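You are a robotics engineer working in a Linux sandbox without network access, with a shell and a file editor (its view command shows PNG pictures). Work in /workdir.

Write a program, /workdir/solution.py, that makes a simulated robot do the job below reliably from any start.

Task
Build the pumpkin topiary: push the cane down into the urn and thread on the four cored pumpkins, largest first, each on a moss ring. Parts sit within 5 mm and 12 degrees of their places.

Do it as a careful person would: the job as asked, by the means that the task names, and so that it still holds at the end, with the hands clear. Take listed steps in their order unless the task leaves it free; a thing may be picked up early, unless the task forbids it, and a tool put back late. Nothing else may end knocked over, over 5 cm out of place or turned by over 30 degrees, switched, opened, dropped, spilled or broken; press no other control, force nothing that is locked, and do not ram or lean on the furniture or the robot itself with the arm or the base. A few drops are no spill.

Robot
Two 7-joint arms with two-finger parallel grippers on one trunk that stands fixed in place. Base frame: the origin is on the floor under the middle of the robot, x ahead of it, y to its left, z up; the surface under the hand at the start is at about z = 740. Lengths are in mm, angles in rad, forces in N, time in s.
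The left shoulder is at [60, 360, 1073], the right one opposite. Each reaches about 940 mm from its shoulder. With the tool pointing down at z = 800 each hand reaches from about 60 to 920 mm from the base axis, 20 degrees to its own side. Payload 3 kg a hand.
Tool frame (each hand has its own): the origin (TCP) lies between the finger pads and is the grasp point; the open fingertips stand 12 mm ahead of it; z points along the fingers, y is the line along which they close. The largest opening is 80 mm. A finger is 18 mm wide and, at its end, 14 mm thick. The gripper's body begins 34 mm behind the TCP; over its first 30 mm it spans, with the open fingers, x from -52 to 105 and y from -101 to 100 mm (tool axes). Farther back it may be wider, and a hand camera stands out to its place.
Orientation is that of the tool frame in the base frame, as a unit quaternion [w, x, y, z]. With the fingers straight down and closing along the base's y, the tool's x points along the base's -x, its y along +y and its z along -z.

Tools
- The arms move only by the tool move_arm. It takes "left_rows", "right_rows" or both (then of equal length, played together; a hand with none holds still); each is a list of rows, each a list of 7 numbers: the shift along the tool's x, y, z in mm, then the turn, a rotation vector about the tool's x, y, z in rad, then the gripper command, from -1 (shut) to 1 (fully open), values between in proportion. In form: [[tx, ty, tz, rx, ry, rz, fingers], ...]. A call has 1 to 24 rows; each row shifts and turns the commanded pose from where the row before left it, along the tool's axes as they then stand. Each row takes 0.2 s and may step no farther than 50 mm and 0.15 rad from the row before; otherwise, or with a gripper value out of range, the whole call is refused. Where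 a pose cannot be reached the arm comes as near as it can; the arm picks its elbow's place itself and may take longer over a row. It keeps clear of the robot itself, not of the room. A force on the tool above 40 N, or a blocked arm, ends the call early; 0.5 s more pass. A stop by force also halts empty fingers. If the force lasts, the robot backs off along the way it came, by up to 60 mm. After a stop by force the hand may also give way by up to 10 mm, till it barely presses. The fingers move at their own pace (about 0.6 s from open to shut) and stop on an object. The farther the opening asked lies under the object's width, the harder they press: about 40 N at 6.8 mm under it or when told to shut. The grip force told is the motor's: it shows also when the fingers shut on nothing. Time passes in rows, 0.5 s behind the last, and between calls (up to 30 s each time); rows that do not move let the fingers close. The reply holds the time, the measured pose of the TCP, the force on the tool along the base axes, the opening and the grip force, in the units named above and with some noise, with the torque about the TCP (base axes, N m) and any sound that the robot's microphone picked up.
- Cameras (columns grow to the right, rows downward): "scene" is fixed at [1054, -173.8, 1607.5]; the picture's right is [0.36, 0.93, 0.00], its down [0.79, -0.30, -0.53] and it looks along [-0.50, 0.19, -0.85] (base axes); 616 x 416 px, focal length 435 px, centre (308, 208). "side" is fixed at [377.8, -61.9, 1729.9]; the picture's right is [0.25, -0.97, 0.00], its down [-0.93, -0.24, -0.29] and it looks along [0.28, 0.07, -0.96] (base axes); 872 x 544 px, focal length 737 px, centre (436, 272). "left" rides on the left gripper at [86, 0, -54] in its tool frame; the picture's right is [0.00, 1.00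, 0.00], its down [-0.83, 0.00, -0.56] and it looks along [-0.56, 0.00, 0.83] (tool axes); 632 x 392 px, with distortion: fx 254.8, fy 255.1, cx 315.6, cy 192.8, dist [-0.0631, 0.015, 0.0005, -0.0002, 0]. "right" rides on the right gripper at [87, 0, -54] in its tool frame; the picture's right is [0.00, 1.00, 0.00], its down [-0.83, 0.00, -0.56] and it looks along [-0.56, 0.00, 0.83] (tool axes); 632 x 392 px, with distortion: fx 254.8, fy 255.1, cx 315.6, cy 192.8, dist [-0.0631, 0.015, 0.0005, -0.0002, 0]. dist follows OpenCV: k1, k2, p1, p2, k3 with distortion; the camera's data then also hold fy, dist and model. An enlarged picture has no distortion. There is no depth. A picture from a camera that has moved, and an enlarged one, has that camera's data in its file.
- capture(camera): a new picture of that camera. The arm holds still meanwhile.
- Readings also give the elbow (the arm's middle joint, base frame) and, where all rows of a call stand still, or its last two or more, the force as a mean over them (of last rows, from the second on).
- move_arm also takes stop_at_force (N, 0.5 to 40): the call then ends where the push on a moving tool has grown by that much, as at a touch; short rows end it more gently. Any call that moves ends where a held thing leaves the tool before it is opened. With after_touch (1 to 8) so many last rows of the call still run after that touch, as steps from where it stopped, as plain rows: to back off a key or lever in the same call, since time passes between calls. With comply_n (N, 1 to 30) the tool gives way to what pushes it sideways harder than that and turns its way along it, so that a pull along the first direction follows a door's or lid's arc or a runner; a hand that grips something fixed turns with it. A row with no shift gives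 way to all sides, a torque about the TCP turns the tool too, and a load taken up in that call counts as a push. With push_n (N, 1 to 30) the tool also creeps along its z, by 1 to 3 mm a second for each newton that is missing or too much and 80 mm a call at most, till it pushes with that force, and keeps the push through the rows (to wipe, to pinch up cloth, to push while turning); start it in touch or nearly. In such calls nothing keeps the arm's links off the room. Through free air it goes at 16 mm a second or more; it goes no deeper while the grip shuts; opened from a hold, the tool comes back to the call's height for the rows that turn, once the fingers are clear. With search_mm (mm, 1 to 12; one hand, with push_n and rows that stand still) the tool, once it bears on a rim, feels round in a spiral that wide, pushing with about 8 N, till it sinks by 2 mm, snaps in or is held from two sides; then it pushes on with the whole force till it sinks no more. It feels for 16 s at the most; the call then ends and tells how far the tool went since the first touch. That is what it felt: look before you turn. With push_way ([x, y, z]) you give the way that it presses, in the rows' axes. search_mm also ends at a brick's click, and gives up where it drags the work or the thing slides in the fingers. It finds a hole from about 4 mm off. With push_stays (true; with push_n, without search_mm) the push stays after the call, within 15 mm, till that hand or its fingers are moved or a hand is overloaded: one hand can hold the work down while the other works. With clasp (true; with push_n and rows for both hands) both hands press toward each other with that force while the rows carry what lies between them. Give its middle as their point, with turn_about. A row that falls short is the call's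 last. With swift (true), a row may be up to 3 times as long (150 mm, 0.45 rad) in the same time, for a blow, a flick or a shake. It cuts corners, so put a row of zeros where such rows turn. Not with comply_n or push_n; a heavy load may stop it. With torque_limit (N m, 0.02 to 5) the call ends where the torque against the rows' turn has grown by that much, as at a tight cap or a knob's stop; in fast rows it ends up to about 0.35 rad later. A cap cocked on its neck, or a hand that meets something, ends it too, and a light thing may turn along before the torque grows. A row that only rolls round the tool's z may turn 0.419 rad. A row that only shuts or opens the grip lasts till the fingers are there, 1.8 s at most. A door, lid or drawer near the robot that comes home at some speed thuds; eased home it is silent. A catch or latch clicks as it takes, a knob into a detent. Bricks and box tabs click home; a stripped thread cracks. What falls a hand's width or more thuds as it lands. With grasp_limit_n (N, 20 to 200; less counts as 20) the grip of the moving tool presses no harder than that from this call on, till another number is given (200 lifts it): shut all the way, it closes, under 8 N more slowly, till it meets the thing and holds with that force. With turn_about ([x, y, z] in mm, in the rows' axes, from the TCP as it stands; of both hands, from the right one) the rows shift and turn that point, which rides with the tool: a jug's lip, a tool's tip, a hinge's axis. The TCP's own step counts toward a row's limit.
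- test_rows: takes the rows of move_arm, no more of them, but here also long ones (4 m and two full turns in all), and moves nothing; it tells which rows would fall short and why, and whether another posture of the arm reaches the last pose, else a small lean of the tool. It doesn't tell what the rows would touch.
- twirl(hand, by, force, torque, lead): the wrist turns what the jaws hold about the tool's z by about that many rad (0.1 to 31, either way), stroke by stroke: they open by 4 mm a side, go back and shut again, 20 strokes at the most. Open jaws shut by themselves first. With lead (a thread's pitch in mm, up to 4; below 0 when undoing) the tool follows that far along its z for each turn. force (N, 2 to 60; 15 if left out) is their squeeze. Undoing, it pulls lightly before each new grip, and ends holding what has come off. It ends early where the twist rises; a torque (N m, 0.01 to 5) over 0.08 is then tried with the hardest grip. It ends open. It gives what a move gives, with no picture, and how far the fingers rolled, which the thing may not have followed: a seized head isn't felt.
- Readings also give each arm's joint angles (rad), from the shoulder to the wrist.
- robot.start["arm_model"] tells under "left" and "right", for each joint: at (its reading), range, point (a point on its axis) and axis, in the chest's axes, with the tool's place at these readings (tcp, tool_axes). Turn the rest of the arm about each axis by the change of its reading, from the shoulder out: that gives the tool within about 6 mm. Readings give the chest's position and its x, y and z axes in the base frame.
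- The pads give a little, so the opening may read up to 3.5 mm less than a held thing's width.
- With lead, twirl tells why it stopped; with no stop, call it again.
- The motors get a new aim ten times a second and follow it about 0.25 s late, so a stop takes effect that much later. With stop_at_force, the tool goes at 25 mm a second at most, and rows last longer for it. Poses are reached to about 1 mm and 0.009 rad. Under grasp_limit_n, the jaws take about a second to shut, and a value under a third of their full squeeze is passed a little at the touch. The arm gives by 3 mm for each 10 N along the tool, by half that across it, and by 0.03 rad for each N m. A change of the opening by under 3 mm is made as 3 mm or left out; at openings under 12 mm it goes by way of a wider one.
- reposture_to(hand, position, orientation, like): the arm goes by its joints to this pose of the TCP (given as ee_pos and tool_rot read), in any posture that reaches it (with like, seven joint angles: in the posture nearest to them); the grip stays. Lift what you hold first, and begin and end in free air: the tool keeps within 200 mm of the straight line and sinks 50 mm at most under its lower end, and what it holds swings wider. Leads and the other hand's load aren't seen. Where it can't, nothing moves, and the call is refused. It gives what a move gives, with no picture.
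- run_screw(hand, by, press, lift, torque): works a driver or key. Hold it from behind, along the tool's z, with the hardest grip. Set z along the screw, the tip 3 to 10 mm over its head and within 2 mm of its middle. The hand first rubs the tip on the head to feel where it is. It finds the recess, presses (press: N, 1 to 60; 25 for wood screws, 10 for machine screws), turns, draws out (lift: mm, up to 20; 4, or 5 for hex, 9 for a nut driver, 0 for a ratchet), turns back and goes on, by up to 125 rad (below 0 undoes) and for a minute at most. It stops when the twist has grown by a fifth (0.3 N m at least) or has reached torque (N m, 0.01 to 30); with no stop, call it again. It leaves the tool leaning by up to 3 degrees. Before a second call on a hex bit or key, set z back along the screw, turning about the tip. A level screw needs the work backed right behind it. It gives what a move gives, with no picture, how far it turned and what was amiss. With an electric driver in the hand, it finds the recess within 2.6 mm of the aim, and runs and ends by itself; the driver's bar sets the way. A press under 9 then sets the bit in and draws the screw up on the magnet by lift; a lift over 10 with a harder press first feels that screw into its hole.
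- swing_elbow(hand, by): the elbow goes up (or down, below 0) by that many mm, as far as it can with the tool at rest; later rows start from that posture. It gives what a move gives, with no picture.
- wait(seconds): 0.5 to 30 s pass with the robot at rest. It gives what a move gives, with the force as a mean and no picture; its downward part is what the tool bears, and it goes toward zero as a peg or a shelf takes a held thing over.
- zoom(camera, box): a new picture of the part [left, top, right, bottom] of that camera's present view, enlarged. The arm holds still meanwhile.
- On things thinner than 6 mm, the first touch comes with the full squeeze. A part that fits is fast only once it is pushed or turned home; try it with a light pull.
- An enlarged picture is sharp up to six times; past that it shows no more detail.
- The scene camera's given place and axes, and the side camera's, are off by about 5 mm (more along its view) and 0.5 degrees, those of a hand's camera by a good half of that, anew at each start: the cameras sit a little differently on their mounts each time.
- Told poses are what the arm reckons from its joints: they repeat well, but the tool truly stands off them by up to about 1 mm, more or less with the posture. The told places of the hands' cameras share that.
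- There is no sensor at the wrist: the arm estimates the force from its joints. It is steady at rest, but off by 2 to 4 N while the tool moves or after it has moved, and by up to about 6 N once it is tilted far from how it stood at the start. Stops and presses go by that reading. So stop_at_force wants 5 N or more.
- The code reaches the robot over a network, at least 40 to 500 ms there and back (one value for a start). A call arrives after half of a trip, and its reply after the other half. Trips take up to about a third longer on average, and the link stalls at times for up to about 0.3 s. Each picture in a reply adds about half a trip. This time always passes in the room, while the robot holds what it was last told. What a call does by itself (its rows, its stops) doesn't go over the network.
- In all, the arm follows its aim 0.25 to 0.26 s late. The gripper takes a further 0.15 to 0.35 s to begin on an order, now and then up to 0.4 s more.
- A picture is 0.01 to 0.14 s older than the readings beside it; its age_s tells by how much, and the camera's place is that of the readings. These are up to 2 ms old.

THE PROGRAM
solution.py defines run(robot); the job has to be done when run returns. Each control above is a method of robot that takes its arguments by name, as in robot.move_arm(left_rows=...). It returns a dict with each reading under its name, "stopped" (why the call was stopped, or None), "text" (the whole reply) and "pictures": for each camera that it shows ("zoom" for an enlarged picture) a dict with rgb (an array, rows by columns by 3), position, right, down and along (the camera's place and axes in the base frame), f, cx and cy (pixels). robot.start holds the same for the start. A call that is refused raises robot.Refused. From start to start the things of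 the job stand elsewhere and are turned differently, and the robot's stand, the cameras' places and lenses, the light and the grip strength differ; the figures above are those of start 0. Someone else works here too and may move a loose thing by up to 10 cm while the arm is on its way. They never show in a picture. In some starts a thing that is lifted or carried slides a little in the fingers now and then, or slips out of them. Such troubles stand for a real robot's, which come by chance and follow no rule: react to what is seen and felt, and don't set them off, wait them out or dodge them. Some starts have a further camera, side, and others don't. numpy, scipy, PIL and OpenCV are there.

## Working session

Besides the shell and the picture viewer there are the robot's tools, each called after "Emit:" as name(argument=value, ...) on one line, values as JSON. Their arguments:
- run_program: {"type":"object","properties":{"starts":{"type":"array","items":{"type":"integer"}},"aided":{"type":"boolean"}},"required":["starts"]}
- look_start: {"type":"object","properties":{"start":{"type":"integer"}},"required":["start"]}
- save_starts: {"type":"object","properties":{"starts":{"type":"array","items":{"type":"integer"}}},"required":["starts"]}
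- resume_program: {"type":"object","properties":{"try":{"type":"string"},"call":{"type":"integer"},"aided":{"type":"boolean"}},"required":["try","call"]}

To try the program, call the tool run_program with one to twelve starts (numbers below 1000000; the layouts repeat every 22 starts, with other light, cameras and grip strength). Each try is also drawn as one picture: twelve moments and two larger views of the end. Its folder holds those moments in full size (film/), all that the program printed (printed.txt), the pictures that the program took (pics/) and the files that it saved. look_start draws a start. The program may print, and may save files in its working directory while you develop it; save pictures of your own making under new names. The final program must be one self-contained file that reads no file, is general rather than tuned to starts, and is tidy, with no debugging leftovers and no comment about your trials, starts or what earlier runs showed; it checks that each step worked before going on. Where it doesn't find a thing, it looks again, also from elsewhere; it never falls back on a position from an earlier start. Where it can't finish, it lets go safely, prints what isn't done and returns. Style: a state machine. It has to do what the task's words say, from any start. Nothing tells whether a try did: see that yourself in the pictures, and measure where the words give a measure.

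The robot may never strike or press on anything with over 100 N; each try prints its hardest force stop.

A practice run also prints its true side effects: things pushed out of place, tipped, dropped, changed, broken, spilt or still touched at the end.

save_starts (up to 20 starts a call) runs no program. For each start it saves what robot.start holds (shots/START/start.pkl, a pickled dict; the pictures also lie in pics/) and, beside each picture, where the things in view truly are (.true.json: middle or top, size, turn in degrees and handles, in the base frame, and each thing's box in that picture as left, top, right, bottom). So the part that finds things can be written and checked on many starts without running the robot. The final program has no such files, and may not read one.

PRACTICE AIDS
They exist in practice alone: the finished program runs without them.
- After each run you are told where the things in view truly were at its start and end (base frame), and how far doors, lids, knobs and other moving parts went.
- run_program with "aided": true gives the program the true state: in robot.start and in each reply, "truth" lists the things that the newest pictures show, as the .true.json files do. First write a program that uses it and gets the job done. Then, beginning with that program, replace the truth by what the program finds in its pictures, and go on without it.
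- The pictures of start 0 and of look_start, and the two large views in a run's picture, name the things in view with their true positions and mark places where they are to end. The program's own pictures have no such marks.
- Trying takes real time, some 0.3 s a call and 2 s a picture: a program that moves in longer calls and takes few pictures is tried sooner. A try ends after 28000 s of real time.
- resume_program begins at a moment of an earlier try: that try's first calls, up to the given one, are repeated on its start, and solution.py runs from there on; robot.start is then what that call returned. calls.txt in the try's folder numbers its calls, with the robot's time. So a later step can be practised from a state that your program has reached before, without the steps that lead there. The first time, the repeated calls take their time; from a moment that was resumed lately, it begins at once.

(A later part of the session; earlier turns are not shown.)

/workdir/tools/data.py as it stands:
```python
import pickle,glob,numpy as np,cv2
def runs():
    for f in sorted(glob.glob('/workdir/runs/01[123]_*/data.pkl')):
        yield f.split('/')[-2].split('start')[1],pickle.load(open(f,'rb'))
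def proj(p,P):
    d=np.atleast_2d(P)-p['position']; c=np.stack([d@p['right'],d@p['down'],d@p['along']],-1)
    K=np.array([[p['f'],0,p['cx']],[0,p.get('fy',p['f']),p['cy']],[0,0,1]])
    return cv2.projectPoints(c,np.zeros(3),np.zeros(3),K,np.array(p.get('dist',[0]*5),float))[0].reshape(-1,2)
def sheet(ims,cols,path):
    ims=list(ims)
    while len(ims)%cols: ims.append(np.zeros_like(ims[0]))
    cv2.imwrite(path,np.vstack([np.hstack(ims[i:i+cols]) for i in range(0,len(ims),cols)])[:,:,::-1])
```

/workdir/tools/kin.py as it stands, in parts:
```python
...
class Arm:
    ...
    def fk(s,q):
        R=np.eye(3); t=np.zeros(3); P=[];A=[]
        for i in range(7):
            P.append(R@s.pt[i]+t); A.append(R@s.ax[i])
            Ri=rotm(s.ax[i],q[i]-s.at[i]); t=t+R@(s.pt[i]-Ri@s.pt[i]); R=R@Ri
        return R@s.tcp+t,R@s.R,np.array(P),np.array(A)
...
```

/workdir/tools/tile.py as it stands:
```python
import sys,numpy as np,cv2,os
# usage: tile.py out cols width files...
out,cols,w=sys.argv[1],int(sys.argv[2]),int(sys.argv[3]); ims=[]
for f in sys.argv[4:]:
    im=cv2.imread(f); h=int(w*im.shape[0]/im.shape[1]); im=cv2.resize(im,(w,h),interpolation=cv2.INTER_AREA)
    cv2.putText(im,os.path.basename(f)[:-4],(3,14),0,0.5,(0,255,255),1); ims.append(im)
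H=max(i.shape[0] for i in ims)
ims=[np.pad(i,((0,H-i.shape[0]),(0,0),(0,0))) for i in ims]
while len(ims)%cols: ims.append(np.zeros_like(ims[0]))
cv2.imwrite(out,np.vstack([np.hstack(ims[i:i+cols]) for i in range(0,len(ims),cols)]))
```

View /workdir/start0/pics/000_scene.png

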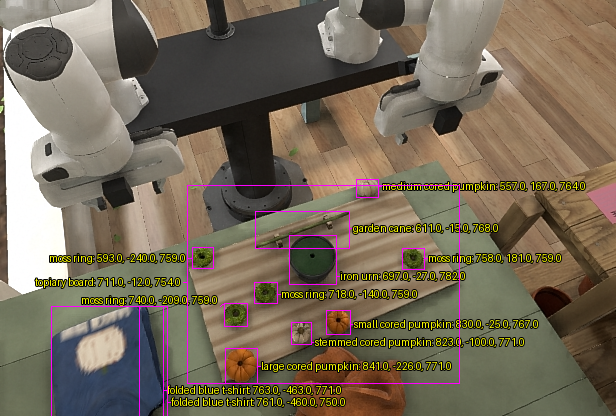

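```bash
cd /workdir; ls -la view | tail -30; cat > /tmp/a.py <<'E'
import sys; sys.path.insert(0,'/workdir/tools')
from data import *
ims=[]
for s,d in runs():
    if s in('18','3','14'):
        for sh in d['shots']:
            if sh['tag']=='survey':
                ims.append(cv2.resize(sh['pic']['rgb'],(632,392))); print(s,sh['hand'],sh['pic']['rgb'].shape,sh['pic']['f'],sh['pic']['dist'], sh['pic'].keys())
sheet(ims,2,'/workdir/view/a.png')
print(d['truth'][0], d['start'].keys())
for t in d['truth']: print(t)
E
python3 /tmp/a.py
```

```text
total 13304
drwxr-xr-x 2 agent agent    4096 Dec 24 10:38 .
drwxr-xr-x 8 agent agent    4096 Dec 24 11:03 ..
-rw-r--r-- 1 agent agent 2065065 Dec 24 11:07 a.png
-rw-r--r-- 1 agent agent 3508003 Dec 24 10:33 m_scene_0.png
-rw-r--r-- 1 agent agent 4780529 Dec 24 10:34 m_scene_9.png
-rw-r--r-- 1 agent agent 3249030 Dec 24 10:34 m_side_0.png
18 left (392, 632, 3) 254.8 [-0.0631  0.015   0.0005 -0.0002  0.    ] dict_keys(['position', 'right', 'down', 'along', 'f', 'cx', 'cy', 'fy', 'dist', 'model', 'age_s', 'rgb'])
18 right (392, 632, 3) 254.8 [-0.0631  0.015   0.0005 -0.0002  0.    ] dict_keys(['position', 'right', 'down', 'along', 'f', 'cx', 'cy', 'fy', 'dist', 'model', 'age_s', 'rgb'])
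14 left (392, 632, 3) 254.8 [-0.0631  0.015   0.0005 -0.0002  0.    ] dict_keys(['position', 'right', 'down', 'along', 'f', 'cx', 'cy', 'fy', 'dist', 'model', 'age_s', 'rgb'])
14 right (392, 632, 3) 254.8 [-0.0631  0.015   0.0005 -0.0002  0.    ] dict_keys(['position', 'right', 'down', 'along', 'f', 'cx', 'cy', 'fy', 'dist', 'model', 'age_s', 'rgb'])
3 left (392, 632, 3) 254.8 [-0.0631  0.015   0.0005 -0.0002  0.    ] dict_keys(['position', 'right', 'down', 'along', 'f', 'cx', 'cy', 'fy', 'dist', 'model', 'age_s', 'rgb'])
3 right (392, 632, 3) 254.8 [-0.0631  0.015   0.0005 -0.0002  0.    ] dict_keys(['position', 'right', 'down', 'along', 'f', 'cx', 'cy', 'fy', 'dist', 'model', 'age_s', 'rgb'])
{'name': 'iron urn', 'centre': [747.0, 111.0, 782.0], 'size': [96.0, 96.0, 60.0], 'yaw': -91.0, 'tilt': 0, 'foot_top_z': [752.0, 812.0]} dict_keys(['stopped', 'text', 'time_s', 'left_ee_pos', 'left_tool_rot', 'left_contact_force', 'left_ft_torque', 'left_grip_width', 'left_finger_force', 'left_joint angles', 'left_elbow', 'right_ee_pos', 'right_tool_rot', 'right_contact_force', 'right_ft_torque', 'right_grip_width', 'right_finger_force', 'right_joint angles', 'right_elbow', 'chest position', 'chest axes', 'truth', 'pictures', 'arm_model'])
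{'name': 'iron urn', 'centre': [747.0, 111.0, 782.0], 'size': [96.0, 96.0, 60.0], 'yaw': -91.0, 'tilt': 0, 'foot_top_z': [752.0, 812.0]}
{'name': 'moss ring', 'centre': [797.0, 359.0, 759.0], 'size': [46.0, 44.0, 15.0], 'yaw': 102.0, 'tilt': 0, 'foot_top_z': [752.0, 767.0]}
{'name': 'large cored pumpkin', 'centre': [853.0, -90.0, 766.0], 'size': [60.0, 60.0, 39.0], 'yaw': -94.0, 'tilt': 37, 'foot_top_z': [731.0, 801.0]}
{'name': 'moss ring', 'centre': [652.0, 281.0, 759.0], 'size': [46.0, 44.0, 15.0], 'yaw': -23.0, 'tilt': 0, 'foot_top_z': [752.0, 767.0]}
{'name': 'medium cored pumpkin', 'centre': [778.0, 209.0, 769.0], 'size': [53.0, 53.0, 35.0], 'yaw': -81.0, 'tilt': 0, 'foot_top_z': [752.0, 787.0]}
{'name': 'moss ring', 'centre': [601.0, -37.0, 759.0], 'size': [46.0, 44.0, 15.0], 'yaw': 165.0, 'tilt': 0, 'foot_top_z': [752.0, 767.0]}
{'name': 'small cored pumpkin', 'centre': [579.0, 305.0, 767.0], 'size': [46.0, 46.0, 31.0], 'yaw': -18.0, 'tilt': 0, 'foot_top_z': [752.0, 783.0]}
{'name': 'moss ring', 'centre': [593.0, -101.0, 759.0], 'size': [46.0, 44.0, 15.0], 'yaw': 7.0, 'tilt': 0, 'foot_top_z': [752.0, 767.0]}
{'name': 'stemmed cored pumpkin', 'centre': [732.0, 21.0, 771.0], 'size': [40.0, 40.0, 38.0], 'yaw': -147.0, 'tilt': 0, 'foot_top_z': [752.0, 790.0]}
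{'name': 'garden cane', 'centre': [607.0, 113.0, 768.0], 'size': [8.0, 8.0, 223.0], 'yaw': -180.0, 'tilt': 90, 'foot_top_z': [764.0, 772.0]}
{'name': 'folded blue t-shirt', 'centre': [763.0, -313.0, 771.0], 'size': [189.0, 229.0, 21.0], 'yaw': -89.0, 'tilt': 0, 'foot_top_z': [761.0, 782.0]}
{'name': 'folded blue t-shirt', 'centre': [761.0, -310.0, 750.0], 'size': [189.0, 229.0, 21.0], 'yaw': -91.0, 'tilt': 0, 'foot_top_z': [738.0, 762.0]}
{'name': 'topiary board', 'centre': [707.0, 112.0, 754.0], 'size': [520.0, 270.0, 29.0], 'yaw': -91.0, 'tilt': 0, 'foot_top_z': [740.0, 769.0]}
```

View /workdir/view/a.png

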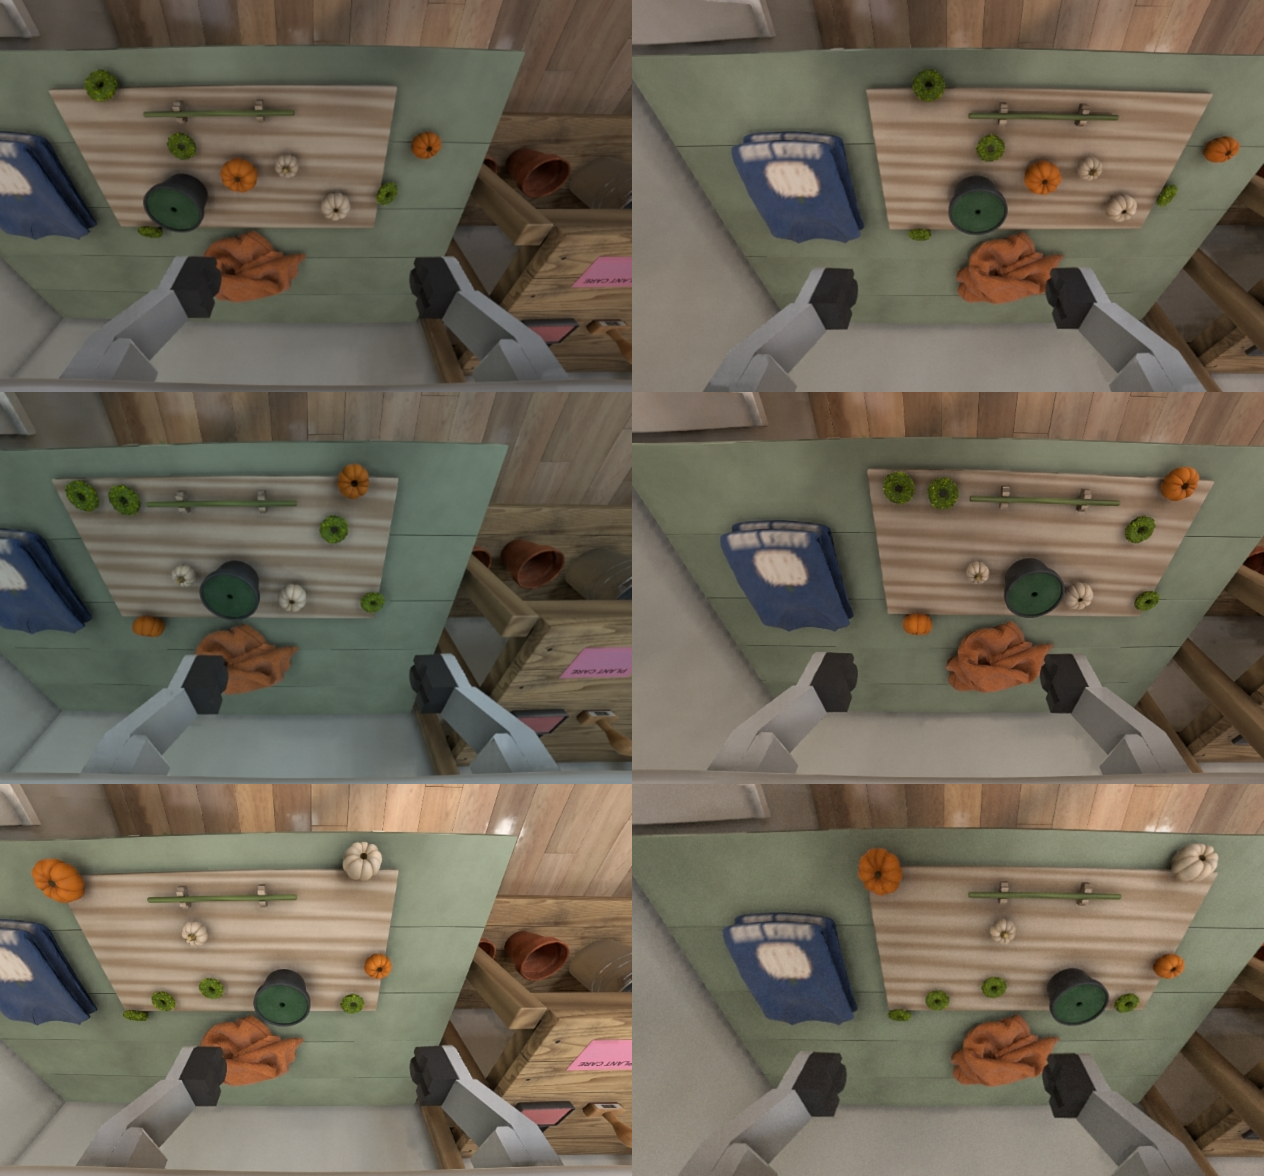

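```bash
cd /workdir; df -h . | tail -1; ls runs/012_start3 runs/012_start3/pics | head -20; cat runs/012_start3/pics/$(ls runs/012_start3/pics | grep json | sed -n 5p); head -5 runs/012_start3/calls.txt; cat > /tmp/a.py <<'E'
import sys; sys.path.insert(0,'/workdir/tools')
from data import *
ims=[]
for s,d in runs():
    if s in('18','3','100'):
        k=0
        for sh in d['shots']:
            if sh['tag']=='calib' and sh['hand']=='right':
                p=sh['pic']; uv=proj(p,sh['P'])[0]
                g=np.mgrid[-55:55:.5,-55:55:.5]; P=np.stack([sh['P'][0]+g[0],sh['P'][1]+g[1],0*g[0]+808],-1)
                m=proj(p,P.reshape(-1,3)).reshape(220,220,2).astype(np.float32)
                im=cv2.remap(p['rgb'],m[...,0],m[...,1],cv2.INTER_LINEAR)
                im=np.clip(im*2.,0,255).astype(np.uint8)
                if k<6: ims.append(im)
                k+=1
        while len(ims)%6: ims.append(0*im)
        print(s,k)
sheet(ims,6,'/workdir/view/a.png')
E
python3 /tmp/a.py
```

```text
/dev/vda        252G  2.4G   79G   3% /
runs/012_start3:
calls.txt
data.pkl
film
film.png
log.txt
pics
printed.txt
solution.py

runs/012_start3/pics:
000_left.json
000_left.png
000_right.json
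000_right.png
000_scene.json
000_scene.png
000_side.json
000_side.png
006_left.json
{"position": [503.4, 241.8, 1134.3], "right": [-0.0001, 1.0, 0.0008], "down": [0.8275, -0.0005, 0.5616], "along": [0.5616, 0.0007, -0.8275], "f": 254.8, "cx": 315.6, "cy": 192.8, "fy": 255.1, "dist": [-0.0631, 0.015, 0.0005, -0.0002, 0], "model": "radial", "age_s": 0.036}1 2.3 s move_arm
2 4.5 s move_arm
3 4.7 s test_rows
4 6.7 s move_arm
5 6.9 s capture
18 8
100 8
3 5
```

View /workdir/view/a.png

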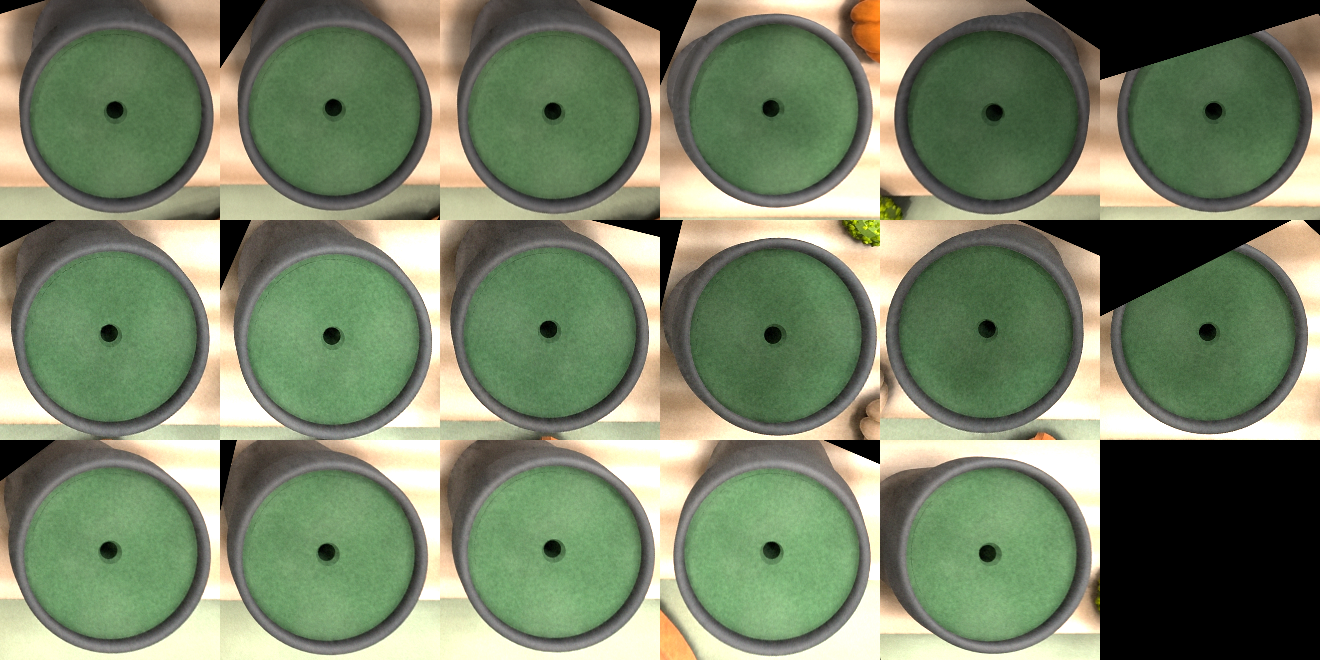

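```bash
mkdir -p /workdir/src; cd /workdir; cat > src/a_geom.py <<'E'
"""Builds the pumpkin topiary: cane into the urn, then four pumpkins, each on a moss ring.

Lengths are in mm and in the base frame. The program is a state machine (class Job) on top of
three layers: finding things in pictures, planning collision-free grasps, and moving the arms.
"""
from dataclasses import dataclass

import cv2
import numpy as np
from scipy import ndimage, optimize
from scipy.spatial.transform import Rotation

# ---------------------------------------------------------------------------------------------
# Sizes of the things
# ---------------------------------------------------------------------------------------------

TABLE_Z = 740.0
BOARD_Z = 752.0
BOARD_HALF = np.array([135.0, 260.0])
URN_RADIUS = 48.0
URN_RIM_Z = 812.0
FOAM_Z = 808.0
HOLE_Z = 806.5
CANE_LENGTH = 223.0
CANE_RADIUS = 4.0
CANE_TOP_Z = 990.5

# ---------------------------------------------------------------------------------------------
# Geometry and cameras
# ---------------------------------------------------------------------------------------------

UP = np.array([0.0, 0.0, 1.0])


def unit(v):
    v = np.asarray(v, float)
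    return v / np.maximum(np.linalg.norm(v, axis=-1, keepdims=True), 1e-12)


def norm(v):
    return float(np.linalg.norm(v))


def rotation(vector):
    return cv2.Rodrigues(np.asarray(vector, float))[0]


def rotation_vector(matrix):
    return Rotation.from_matrix(matrix).as_rotvec()


def about(axis, degrees):
    return rotation(np.eye(3)[axis] * np.radians(degrees))


def heading(v):
    return float(np.degrees(np.arctan2(v[1], v[0])))


def level(degrees):
    """The horizontal unit vector with this heading."""
    return about(2, degrees)[:, 0]


def angle_between(a, b):
    return float(np.degrees(np.arccos(np.clip(unit(a) @ unit(b), -1, 1))))


def at_height(p, z):
    return np.array([p[0], p[1], z], float)


def crossing(origins, directions):
    """The point nearest to all these lines."""
    across = [np.eye(3) - np.outer(d, d) for d in unit(directions)]
    return np.linalg.lstsq(sum(across), sum(a @ o for a, o in zip(across, origins)), rcond=None)[0]


class View:
    """A picture with its camera. mount corrects the camera's told place (shift, then turn)."""

    def __init__(self, picture, mount=np.zeros(6)):
        told = np.array([picture['right'], picture['down'], picture['along']], float).T
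        told = Rotation.from_matrix(told).as_matrix()
        self.picture = picture
        self.position = np.array(picture['position'], float) + told @ mount[:3]
        self.axes = told @ rotation(mount[3:])
        self.focal = np.array([picture['f'], picture.get('fy', picture['f'])], float)
        self.centre = np.array([picture['cx'], picture['cy']], float)
        self.dist = np.array(picture.get('dist', np.zeros(5)), float)
        self.size = np.array(picture['rgb'].shape[1::-1])

    def pixels(self, points):
        local = (np.asarray(points, float) - self.position) @ self.axes
        flat = local[..., :2] / np.maximum(local[..., 2:], 1e-3)
        r2 = np.minimum((flat ** 2).sum(-1, keepdims=True), 4.0)
        return flat * (1 + r2 * (self.dist[0] + r2 * self.dist[1])) * self.focal + self.centre

    def sees(self, points, margin=0):
        uv = self.pixels(points)
        return ((uv >= margin) & (uv <= self.size - 1 - margin)).all(-1)

    def sample(self, points):
        """The colours seen at a two-dimensional array of points."""
        uv = np.clip(self.pixels(points), -10, self.size + 10).astype(np.float32)
        return cv2.remap(self.picture['rgb'].astype(np.float32), uv[..., 0], uv[..., 1],
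                         cv2.INTER_LINEAR, borderMode=cv2.BORDER_REPLICATE)

    def onto(self, point, z):
        """Where the line of sight through this point meets the height z."""
        way = point - self.position
        return self.position + way * (z - self.position[2]) / way[2]


class Grid:
    """A rectangle of evenly spaced points in space, on which pictures are resampled."""

    def __init__(self, centre, half, step, axes=np.eye(3)[:2]):
        self.centre, self.step, self.axes = np.array(centre, float), step, np.array(axes, float)
        self.middle = np.round(np.broadcast_to(half, 2) / step).astype(int)
        self.shape = tuple(2 * self.middle + 1)
        self.points = self.point(np.moveaxis(np.indices(self.shape), 0, -1))

    @classmethod
    def facing(cls, view, centre, half, step):
        """A grid square to the line of sight, so that balls look round on it."""
        sight = unit(centre - view.position)
        right = unit(np.cross(view.axes[:, 1], sight))
        return cls(centre, half, step, [np.cross(sight, right), right])

    def point(self, index):
        return self.centre + ((np.asarray(index) - self.middle) * self.step) @ self.axes

    def index(self, points):
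        return (np.asarray(points) - self.centre) @ self.axes.T / self.step + self.middle

    def read(self, image, points, order=1):
        index = np.moveaxis(self.index(points), -1, 0)
        return ndimage.map_coordinates(image, index.reshape(2, -1), order=order,
                                       mode='nearest').reshape(index.shape[1:])


E
cat > src/b_vision.py <<'E'
# ---------------------------------------------------------------------------------------------
# The urn's hole, and the hand cameras' mounts from it
# ---------------------------------------------------------------------------------------------

def blur(image, sigma):
    return cv2.GaussianBlur(image.astype(np.float32), (0, 0), sigma)


def find_hole(view, guess):
    """The middle of the dark hole in the foam near guess, or None."""
    grid = Grid(at_height(guess, HOLE_Z), 26, 0.25)
    green = blur(view.sample(grid.points)[..., 1], 1.0)
    foam = np.median(green)
    labels, count = ndimage.label(green < 0.5 * (foam + green.min()))
    for label in np.argsort(-np.bincount(labels.ravel())[1:])[:3] + 1:
        inside = np.argwhere(labels == label)
        spread = np.sqrt(np.linalg.eigvalsh(np.cov(inside.T))) * 4 * grid.step if len(inside) > 9 else [0]
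        centre = grid.point(inside.mean(0))
        if 7 < min(spread) and max(spread) < 11.5 and green.min() < 0.6 * foam and view.sees(centre, 8):
            return centre
    return None


def fit_mount(sightings):
    """The mount correction and the hole's place from (uncorrected view, hole seen) pairs.

    Also returns the largest miss of a line of sight, in mm.
    """
    def misses(x):
        out = []
        for view, seen in sightings:
            moved = View(view.picture, x[:6])
            ray = unit(moved.axes @ view.axes.T @ (seen - view.position))
            out.append(np.cross(x[6:] - moved.position, ray))
        return np.array(out)

    def residuals(x):
        return np.r_[misses(x).ravel() / 0.3, x[:3] / 3.0, x[3:6] / 0.004, (x[8] - HOLE_Z) / 0.7]

    first = np.r_[np.zeros(6), np.median([seen for _, seen in sightings], axis=0)]
    x = optimize.least_squares(residuals, first, x_scale=[1] * 3 + [0.003] * 3 + [1] * 3).x
    return x[:6], x[6:], np.linalg.norm(misses(x), axis=1).max()


E
cat > tools/lib.py <<'E'
import glob,sys,pickle
sys.path.insert(0,'/workdir/tools')
for _f in sorted(glob.glob('/workdir/src/[a-z]_*.py')): exec(compile(open(_f).read(),_f,'exec'))
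from data import runs,sheet
E
cat > /tmp/a.py <<'E'
exec(open('/workdir/tools/lib.py').read())
np.set_printoptions(precision=2,suppress=True,linewidth=200)
M={}
for s,d in runs():
    for h in('left','right'):
        S=[]
        for sh in d['shots']:
            if sh['tag']=='calib' and sh['hand']==h:
                v=View(sh['pic']); q=find_hole(v,sh['P']); P=sh['P']
                if q is None: print('none',sh['k'])
                else: S.append((v,q))
        m,H,w=fit_mount(S); M[s,h]=m
        print(s,h,len(S),m[:3],np.degrees(m[3:]),'hole err',H-[P[0],P[1],806.5],round(w,2))
pickle.dump(M,open('/workdir/tools/mounts.pkl','wb'))
E
python3 /tmp/a.py
```

```text
18 left 5 [-0.83  4.69 -0.67] [ 0.1   0.22 -0.11] hole err [-0.28  0.03 -0.18] 0.93
18 right 8 [-1.37  0.03 -0.73] [ 0.06 -0.05  0.08] hole err [ 0.81  0.33 -0.02] 0.52
2 left 8 [-1.01  2.53  3.84] [-0.17  0.27  0.08] hole err [ 0.22  0.89 -0.02] 0.22
2 right 8 [-0.93 -1.53  1.93] [-0.09  0.12  0.26] hole err [ 0.77 -0.39  0.15] 0.14
100 left 8 [ 0.94  1.5  -4.45] [-0.01 -0.13  0.01] hole err [-0.6  -0.36 -0.44] 0.29
100 right 8 [ 2.64 -1.38  1.48] [-0.03 -0.08  0.12] hole err [-0.35  0.99  0.32] 0.33
109 left 6 [-0.92 -1.79  1.9 ] [ 0.02  0.11 -0.15] hole err [ 0.22 -0.19  0.19] 0.14
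109 right 8 [0.18 1.32 1.05] [-0.26 -0.13 -0.12] hole err [-0.14  0.14  0.11] 0.41
11 left 8 [0.29 1.8  1.24] [ 0.07  0.06 -0.07] hole err [-0.69 -0.69  0.02] 0.33
11 right 8 [0.8  0.9  1.63] [-0.12  0.07  0.06] hole err [-0.11 -0.12 -0.08] 0.29
14 left 8 [-1.2   0.32 -4.63] [ 0.12 -0.03  0.15] hole err [-0.08 -0.3  -0.41] 0.39
14 right 6 [-1.45  1.6  -3.84] [-0.09  0.08 -0.2 ] hole err [-0.06  0.04 -0.14] 0.3
25 left 8 [-1.59  2.18 -8.35] [-0.27 -0.24 -0.06] hole err [-0.17 -0.51 -0.32] 0.33
25 right 5 [ 3.05 -0.82 -1.79] [ 0.06  0.02 -0.04] hole err [ 0.13 -0.62 -0.06] 0.12
3 left 8 [-0.5   1.65 -3.28] [ 0.17 -0.13  0.13] hole err [ 0.77  0.59 -0.05] 0.36
3 right 5 [0.55 0.41 3.92] [ 0.01 -0.09 -0.07] hole err [ 0.55 -0.09  0.17] 0.21
42 left 8 [0.81 0.06 0.19] [-0.08 -0.07 -0.14] hole err [-0.16 -0.47  0.08] 0.25
42 right 8 [0.5  1.75 2.86] [0.11 0.04 0.26] hole err [ 0.3  -0.34 -0.17] 0.25
48 left 8 [-0.02  0.   -1.63] [-0.07 -0.05 -0.17] hole err [ 0.05 -0.88 -0.49] 0.6
48 right 8 [-2.54  0.08 -5.01] [-0.22 -0.07  0.05] hole err [ 0.84 -1.47  0.22] 0.37
50 left 8 [0.46 1.46 3.23] [0.29 0.13 0.19] hole err [ 0.43 -0.02 -0.01] 0.22
50 right 8 [-0.62  0.52  0.3 ] [-0.34  0.08 -0.03] hole err [ 0.41 -0.69  0.3 ] 0.42
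59 left 8 [-0.04  1.65 -2.17] [ 0.01  0.34 -0.17] hole err [-0.88 -0.1  -0.31] 0.37
59 right 6 [0.43 0.83 2.05] [-0.05 -0.05  0.01] hole err [-1.17  0.46 -0.02] 0.19
8 left 8 [-0.04  0.24 -0.53] [ 0.18 -0.   -0.17] hole err [-0.06 -0.9   0.01] 0.35
8 right 6 [ 0.24 -0.2  -0.16] [-0.05 -0.01  0.04] hole err [ 0.53 -0.17  0.02] 0.14
80 left 8 [-0.11  2.04  4.11] [ 0.17 -0.01 -0.07] hole err [-0.14  0.17  0.03] 0.72
80 right 6 [ 0.6  -4.37  1.95] [-0.04 -0.08 -0.2 ] hole err [0.43 1.35 0.5 ] 0.3
```

```bash
cd /workdir; sed -i 's|x\[:3\] / 3.0, x\[3:6\] / 0.004|x[:3] / [2, 2, 4], x[3:6] / 0.0035|' src/b_vision.py; cat > /tmp/a.py <<'E'
exec(open('/workdir/tools/lib.py').read())
M=pickle.load(open('/workdir/tools/mounts.pkl','rb'))
ims=[]
for s,d in runs():
    if s not in('14',): continue
    print([t for t in d['truth'] if 'board' in t['name']])
    for h in('right','left'):
      for z in (740,0):
        sh=[x for x in d['shots'] if x['tag']=='survey' and x['hand']==h][0]
        v=View(sh['pic'],M[s,h]); g=Grid([600,0,z],[600,1000],3)
        im=(v.sample(g.points)*v.sees(g.points)[...,None]*1.4).clip(0,255).astype(np.uint8)[::-1,::-1].copy()
        for y in range(-1000,1001,200):
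            c=int((1000-y)/3); cv2.line(im,(c,0),(c,15),(255,255,0)); cv2.putText(im,str(y),(c,25),0,.35,(255,255,0))
        for x in range(0,1201,200):
            r=int((1200-x)/3); cv2.line(im,(0,r),(15,r),(255,255,0)); cv2.putText(im,str(x),(15,r),0,.35,(255,255,0))
        ims.append(im)
sheet(ims,2,'/workdir/view/a.png')
E
python3 /tmp/a.py; python3 tools/tile.py view/b.png 3 500 shots/17/pics/000_scene.png shots/39/pics/000_scene.png shots/14/pics/000_scene.png shots/17/pics/000_right.png shots/39/pics/000_right.png shots/14/pics/000_right.png
```

```text
[{'name': 'topiary board', 'centre': [707.0, 112.0, 754.0], 'size': [520.0, 270.0, 29.0], 'yaw': -91.0, 'tilt': 0, 'foot_top_z': [740.0, 769.0]}]
```

View /workdir/view/a.png

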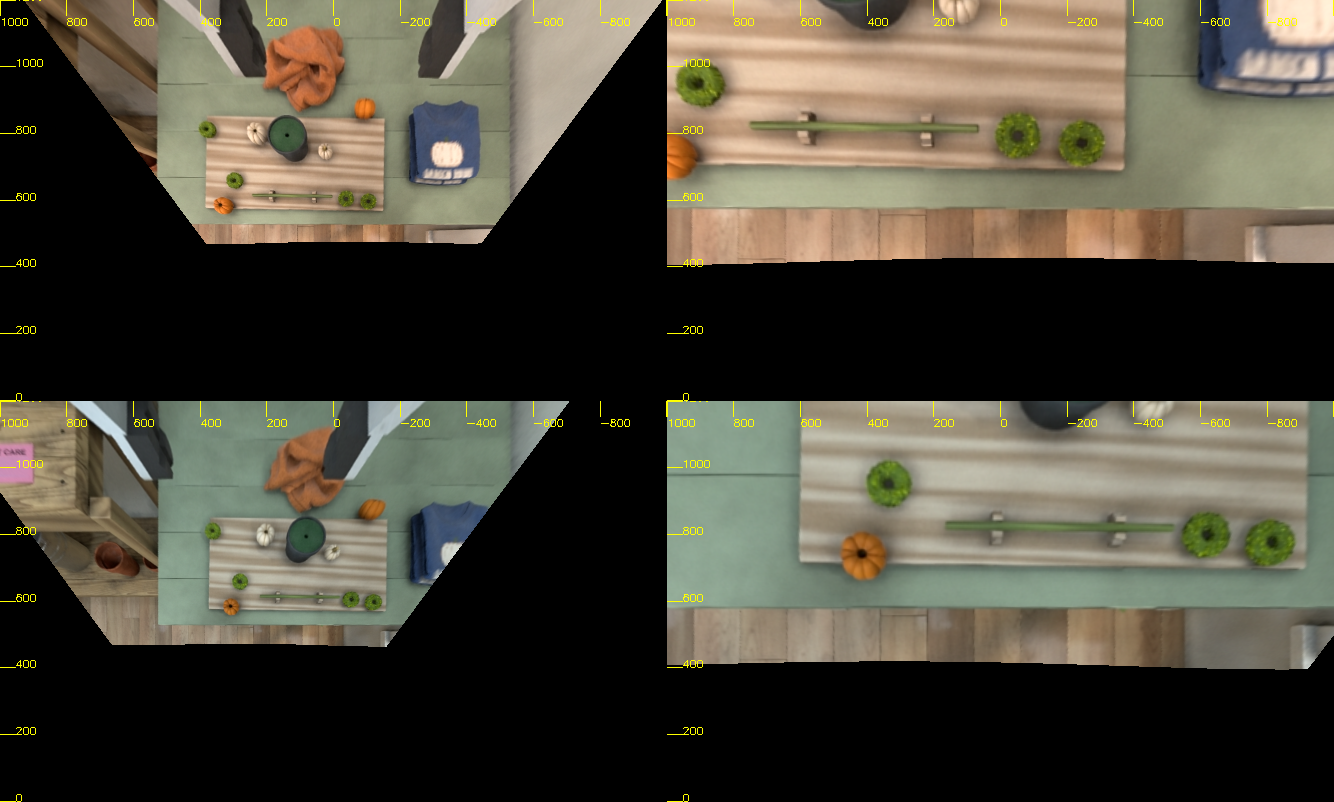

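View /workdir/view/b.png

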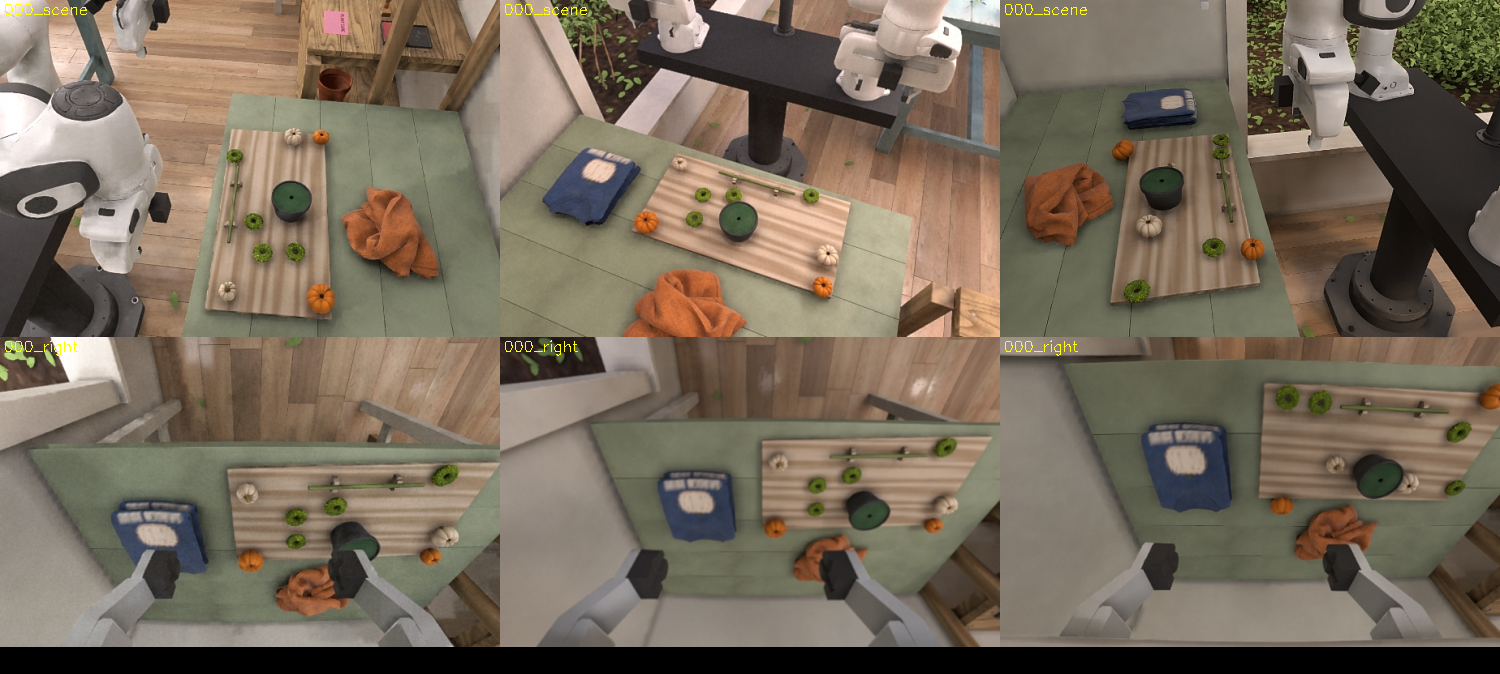

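```bash
cd /workdir; cat > /tmp/a.py <<'E'
exec(open('/workdir/tools/lib.py').read())
from kin import Arm
M=pickle.load(open('/workdir/tools/mounts.pkl','rb'))
np.set_printoptions(precision=2,suppress=True,linewidth=200)
for s,d in runs():
    b=[t for t in d['truth'] if 'board' in t['name']] or [dict(centre=[0,0],yaw=0)]
    o=[]
    for h,sg in(('right',-1),('left',1)):
        sh=[x for x in d['shots'] if x['tag']=='survey' and x['hand']==h][0]
        v=View(sh['pic'],M[s,h])
        for x in ((610,930) if h=='right' else (700,)):
            g=Grid([x,0,740],[10,1000],2); im=v.sample(g.points).mean(0)+4; a=np.log(im[:,0]/im[:,1]); ok=v.sees(g.points[5])
            y=g.points[5,:,1]; sel=ok&(sg*(y-b[0]['centre'][1])>(560 if h=='right' else 340))
            da=ndimage.gaussian_filter1d(a,3,order=1)*sg
            o.append(y[sel][np.argmax(da[sel])] if sel.any() else None)
    print(s,b[0]['centre'],b[0]['yaw'],o, np.array(o,float)-b[0]['centre'][1])
for s,d in runs():
    if s!='3': continue
    for h in('left','right'):
        A=Arm(d['start'],h)
        for sh in d['shots']:
            if sh['hand']==h and sh['tag'] in('calib','part'):
                print(h,sh['pose'][0].round(),np.array(sh['q']),A.fk(sh['q'])[2][3].round())
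E
python3 /tmp/a.py; grep -h -i "elbow\|joint" runs/00[789]_start12/printed.txt runs/010_start12/printed.txt | head -20
```

```text
18 [715.0, -60.0, 754.0] -90.0 [np.float64(-680.0), np.float64(-680.0), np.float64(424.0)] [-620. -620.  484.]
2 [715.0, -60.0, 754.0] -90.0 [np.float64(-682.0), np.float64(-682.0), np.float64(420.0)] [-622. -622.  480.]
100 [714.0, -19.0, 754.0] -91.0 [np.float64(-630.0), np.float64(-632.0), np.float64(470.0)] [-611. -613.  489.]
109 [713.0, -52.0, 754.0] -88.0 [np.float64(-682.0), np.float64(-682.0), np.float64(378.0)] [-630. -630.  430.]
11 [715.0, 90.0, 754.0] -90.0 [np.float64(-532.0), np.float64(-532.0), np.float64(528.0)] [-622. -622.  438.]
14 [707.0, 112.0, 754.0] -91.0 [np.float64(-530.0), np.float64(-530.0), np.float64(528.0)] [-642. -642.  416.]
25 [0, 0] 0 [None, np.float64(-654.0), np.float64(530.0)] [  nan -654.  530.]
3 [712.0, 102.0, 754.0] -90.0 [np.float64(-528.0), np.float64(-528.0), np.float64(530.0)] [-630. -630.  428.]
42 [712.0, -60.0, 754.0] -89.0 [np.float64(-680.0), np.float64(-680.0), np.float64(420.0)] [-620. -620.  480.]
48 [708.0, -58.0, 754.0] -88.0 [np.float64(-680.0), np.float64(-682.0), np.float64(378.0)] [-622. -624.  436.]
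50 [715.0, 40.0, 754.0] -90.0 [np.float64(-580.0), np.float64(-580.0), np.float64(520.0)] [-620. -620.  480.]
59 [0, 0] 0 [None, np.float64(-726.0), np.float64(576.0)] [  nan -726.  576.]
8 [715.0, 90.0, 754.0] -90.0 [np.float64(-530.0), np.float64(-532.0), np.float64(528.0)] [-620. -622.  438.]
80 [707.0, 112.0, 754.0] -91.0 [np.float64(-532.0), np.float64(-534.0), np.float64(530.0)] [-644. -646.  418.]
left [ 668.  211. 1014.] [ 0.05  0.29  0.21  1.84 -0.07  1.02  0.04] [ 227.  335. 1353.]
left [ 661.  269. 1015.] [ 0.05  0.24  0.1   1.91 -0.03  1.    0.63] [ 213.  344. 1361.]
left [ 634.  162. 1015.] [ 0.05  0.24  0.3   1.91 -0.09  1.   -0.55] [ 211.  328. 1361.]
left [764. 171. 912.] [ 0.25  0.73  0.01  1.41 -0.01  1.    0.9 ] [ 323.  291. 1254.]
left [772. 202. 912.] [-0.    0.75  0.3   1.4  -0.24  1.03 -0.77] [ 334.  337. 1249.]
left [800. 179. 959.] [ 0.12  0.62  0.14  1.59 -0.13  0.6   0.08] [ 307.  318. 1283.]
left [679. 246. 985.] [-0.19  0.35  0.41  1.86 -0.17  0.96 -0.99] [ 243.  362. 1343.]
left [661. 175. 985.] [ 0.16  0.33  0.15  1.85 -0.06  0.96  1.15] [ 236.  319. 1345.]
left [ 764.  213. 1022.] [ 0.06  0.6   0.21  1.35 -0.13  1.21  0.21] [ 304.  329. 1288.]
left [ 778.  413. 1020.] [-0.17  0.59  0.14  1.35 -0.08  1.21 -0.09] [ 303.  391. 1289.]
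left [ 503.  210. 1021.] [ 0.01 -0.18  0.31  2.4   0.07  0.91  0.17] [  80.  335. 1398.]
left [ 524.  408. 1021.] [-0.16 -0.18  0.05  2.41  0.01  0.91 -0.22] [  86.  360. 1399.]
left [ 679.  246. 1021.] [-0.05  0.3   0.25  1.82 -0.08  1.04  0.21] [ 230.  348. 1352.]
left [ 682.  448. 1020.] [-0.26  0.29  0.13  1.82 -0.04  1.04 -0.14] [ 225.  393. 1353.]
right [ 689.  112. 1014.] [ 0.56  0.97  0.2   0.73 -0.16  1.45  0.05] [ 311. -184. 1186.]
right [ 639.  145. 1014.] [ 0.55  0.84  0.31  0.97 -0.23  1.36 -0.53] [ 293. -188. 1224.]
right [ 706.   56. 1014.] [ 0.53  0.82  0.08  0.98 -0.06  1.34  0.65] [ 305. -210. 1228.]
right [668. 143. 984.] [ 0.67  0.98  0.04  0.77 -0.03  1.39  1.1 ] [ 299. -165. 1180.]
right [712.  85. 985.] [ 0.47  1.01  0.29  0.75 -0.25  1.41 -1.02] [ 325. -198. 1175.]
right [ 574. -242. 1021.] [ 0.19 -0.    0.03  2.21  0.    0.94 -0.2 ] [ 140. -342. 1389.]
right [ 493.  -58. 1022.] [ 0.38  0.    0.23  2.2  -0.    0.94  0.2 ] [ 128. -313. 1389.]
right [ 788.  -67. 1021.] [ 0.33  0.97  0.13  0.71 -0.11  1.47 -0.1 ] [ 347. -251. 1184.]
right [ 690.  108. 1022.] [ 0.57  0.97  0.15  0.7  -0.13  1.48  0.16] [ 311. -183. 1184.]
right [ 835. -245. 1022.] [ 0.12  0.94  0.06  0.75 -0.05  1.45 -0.12] [ 361. -319. 1192.]
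right [ 781.  -54. 1021.] [ 0.36  0.94  0.09  0.75 -0.07  1.45  0.15] [ 341. -245. 1192.]
right [ 805. -170. 1021.] [ 0.2   0.83  0.09  0.95 -0.07  1.36 -0.1 ] [ 341. -295. 1226.]
right [ 730.   16. 1021.] [ 0.45  0.83  0.12  0.96 -0.09  1.36  0.17] [ 316. -227. 1227.]
right [ 683.  -63. 1021.] [ 0.32  0.48  0.16  1.53 -0.08  1.13 -0.1 ] [ 264. -279. 1315.]
right [ 572.  102. 1021.] [ 0.55  0.49  0.23  1.53 -0.12  1.14  0.21] [ 238. -230. 1314.]
```

```bash
cd /workdir
cat > /tmp/a.py <<'E'
exec(open('/workdir/tools/lib.py').read())
M=pickle.load(open('/workdir/tools/mounts.pkl','rb'))
ims=[]
for s,d in runs():
    if s not in('18','3','8','59'): continue
    for h in('left','right'):
        sh=[x for x in d['shots'] if x['tag']=='survey' and x['hand']==h][0]
        cy=[t for t in d['truth'] if 'cane' in t['name']][0]['centre'][1]
        v=View(sh['pic'],M[s,h]); g=Grid([730,cy,775],[220,420],1.25)
        rgb=v.sample(g.points); L=blur(np.log(rgb.mean(-1)+4),.8)
        gx=cv2.Sobel(L,cv2.CV_32F,0,1)/8/g.step; gy=cv2.Sobel(L,cv2.CV_32F,1,0)/8/g.step
        k=np.moveaxis(np.indices((29,29)),0,-1)-14; r=np.linalg.norm(k,axis=-1)*g.step; th=np.arctan2(k[...,1],k[...,0])
        w=((r>4)&(r<16))/1.; w/=w.sum()
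        mag=np.hypot(gx,gy)+1e-9; m=np.minimum(mag,.03)/.03; ph=np.arctan2(gy,gx)
        c,sn=(m*np.cos(2*ph)).astype(np.float32),(m*np.sin(2*ph)).astype(np.float32)
        sp=-(cv2.filter2D(c,-1,w*np.cos(2*th))+cv2.filter2D(sn,-1,w*np.sin(2*th)))
        ims.append(np.clip(rgb*1.3,0,255).astype(np.uint8)[::-1,::-1])
        if h=='right': ims.append(np.repeat(np.clip(sp*500,0,255).astype(np.uint8)[::-1,::-1,None],3,-1))
        else: ims.pop()
sheet(ims,2,'/workdir/view/a.png')
E
python3 /tmp/a.py
```

```text
(no output)
```

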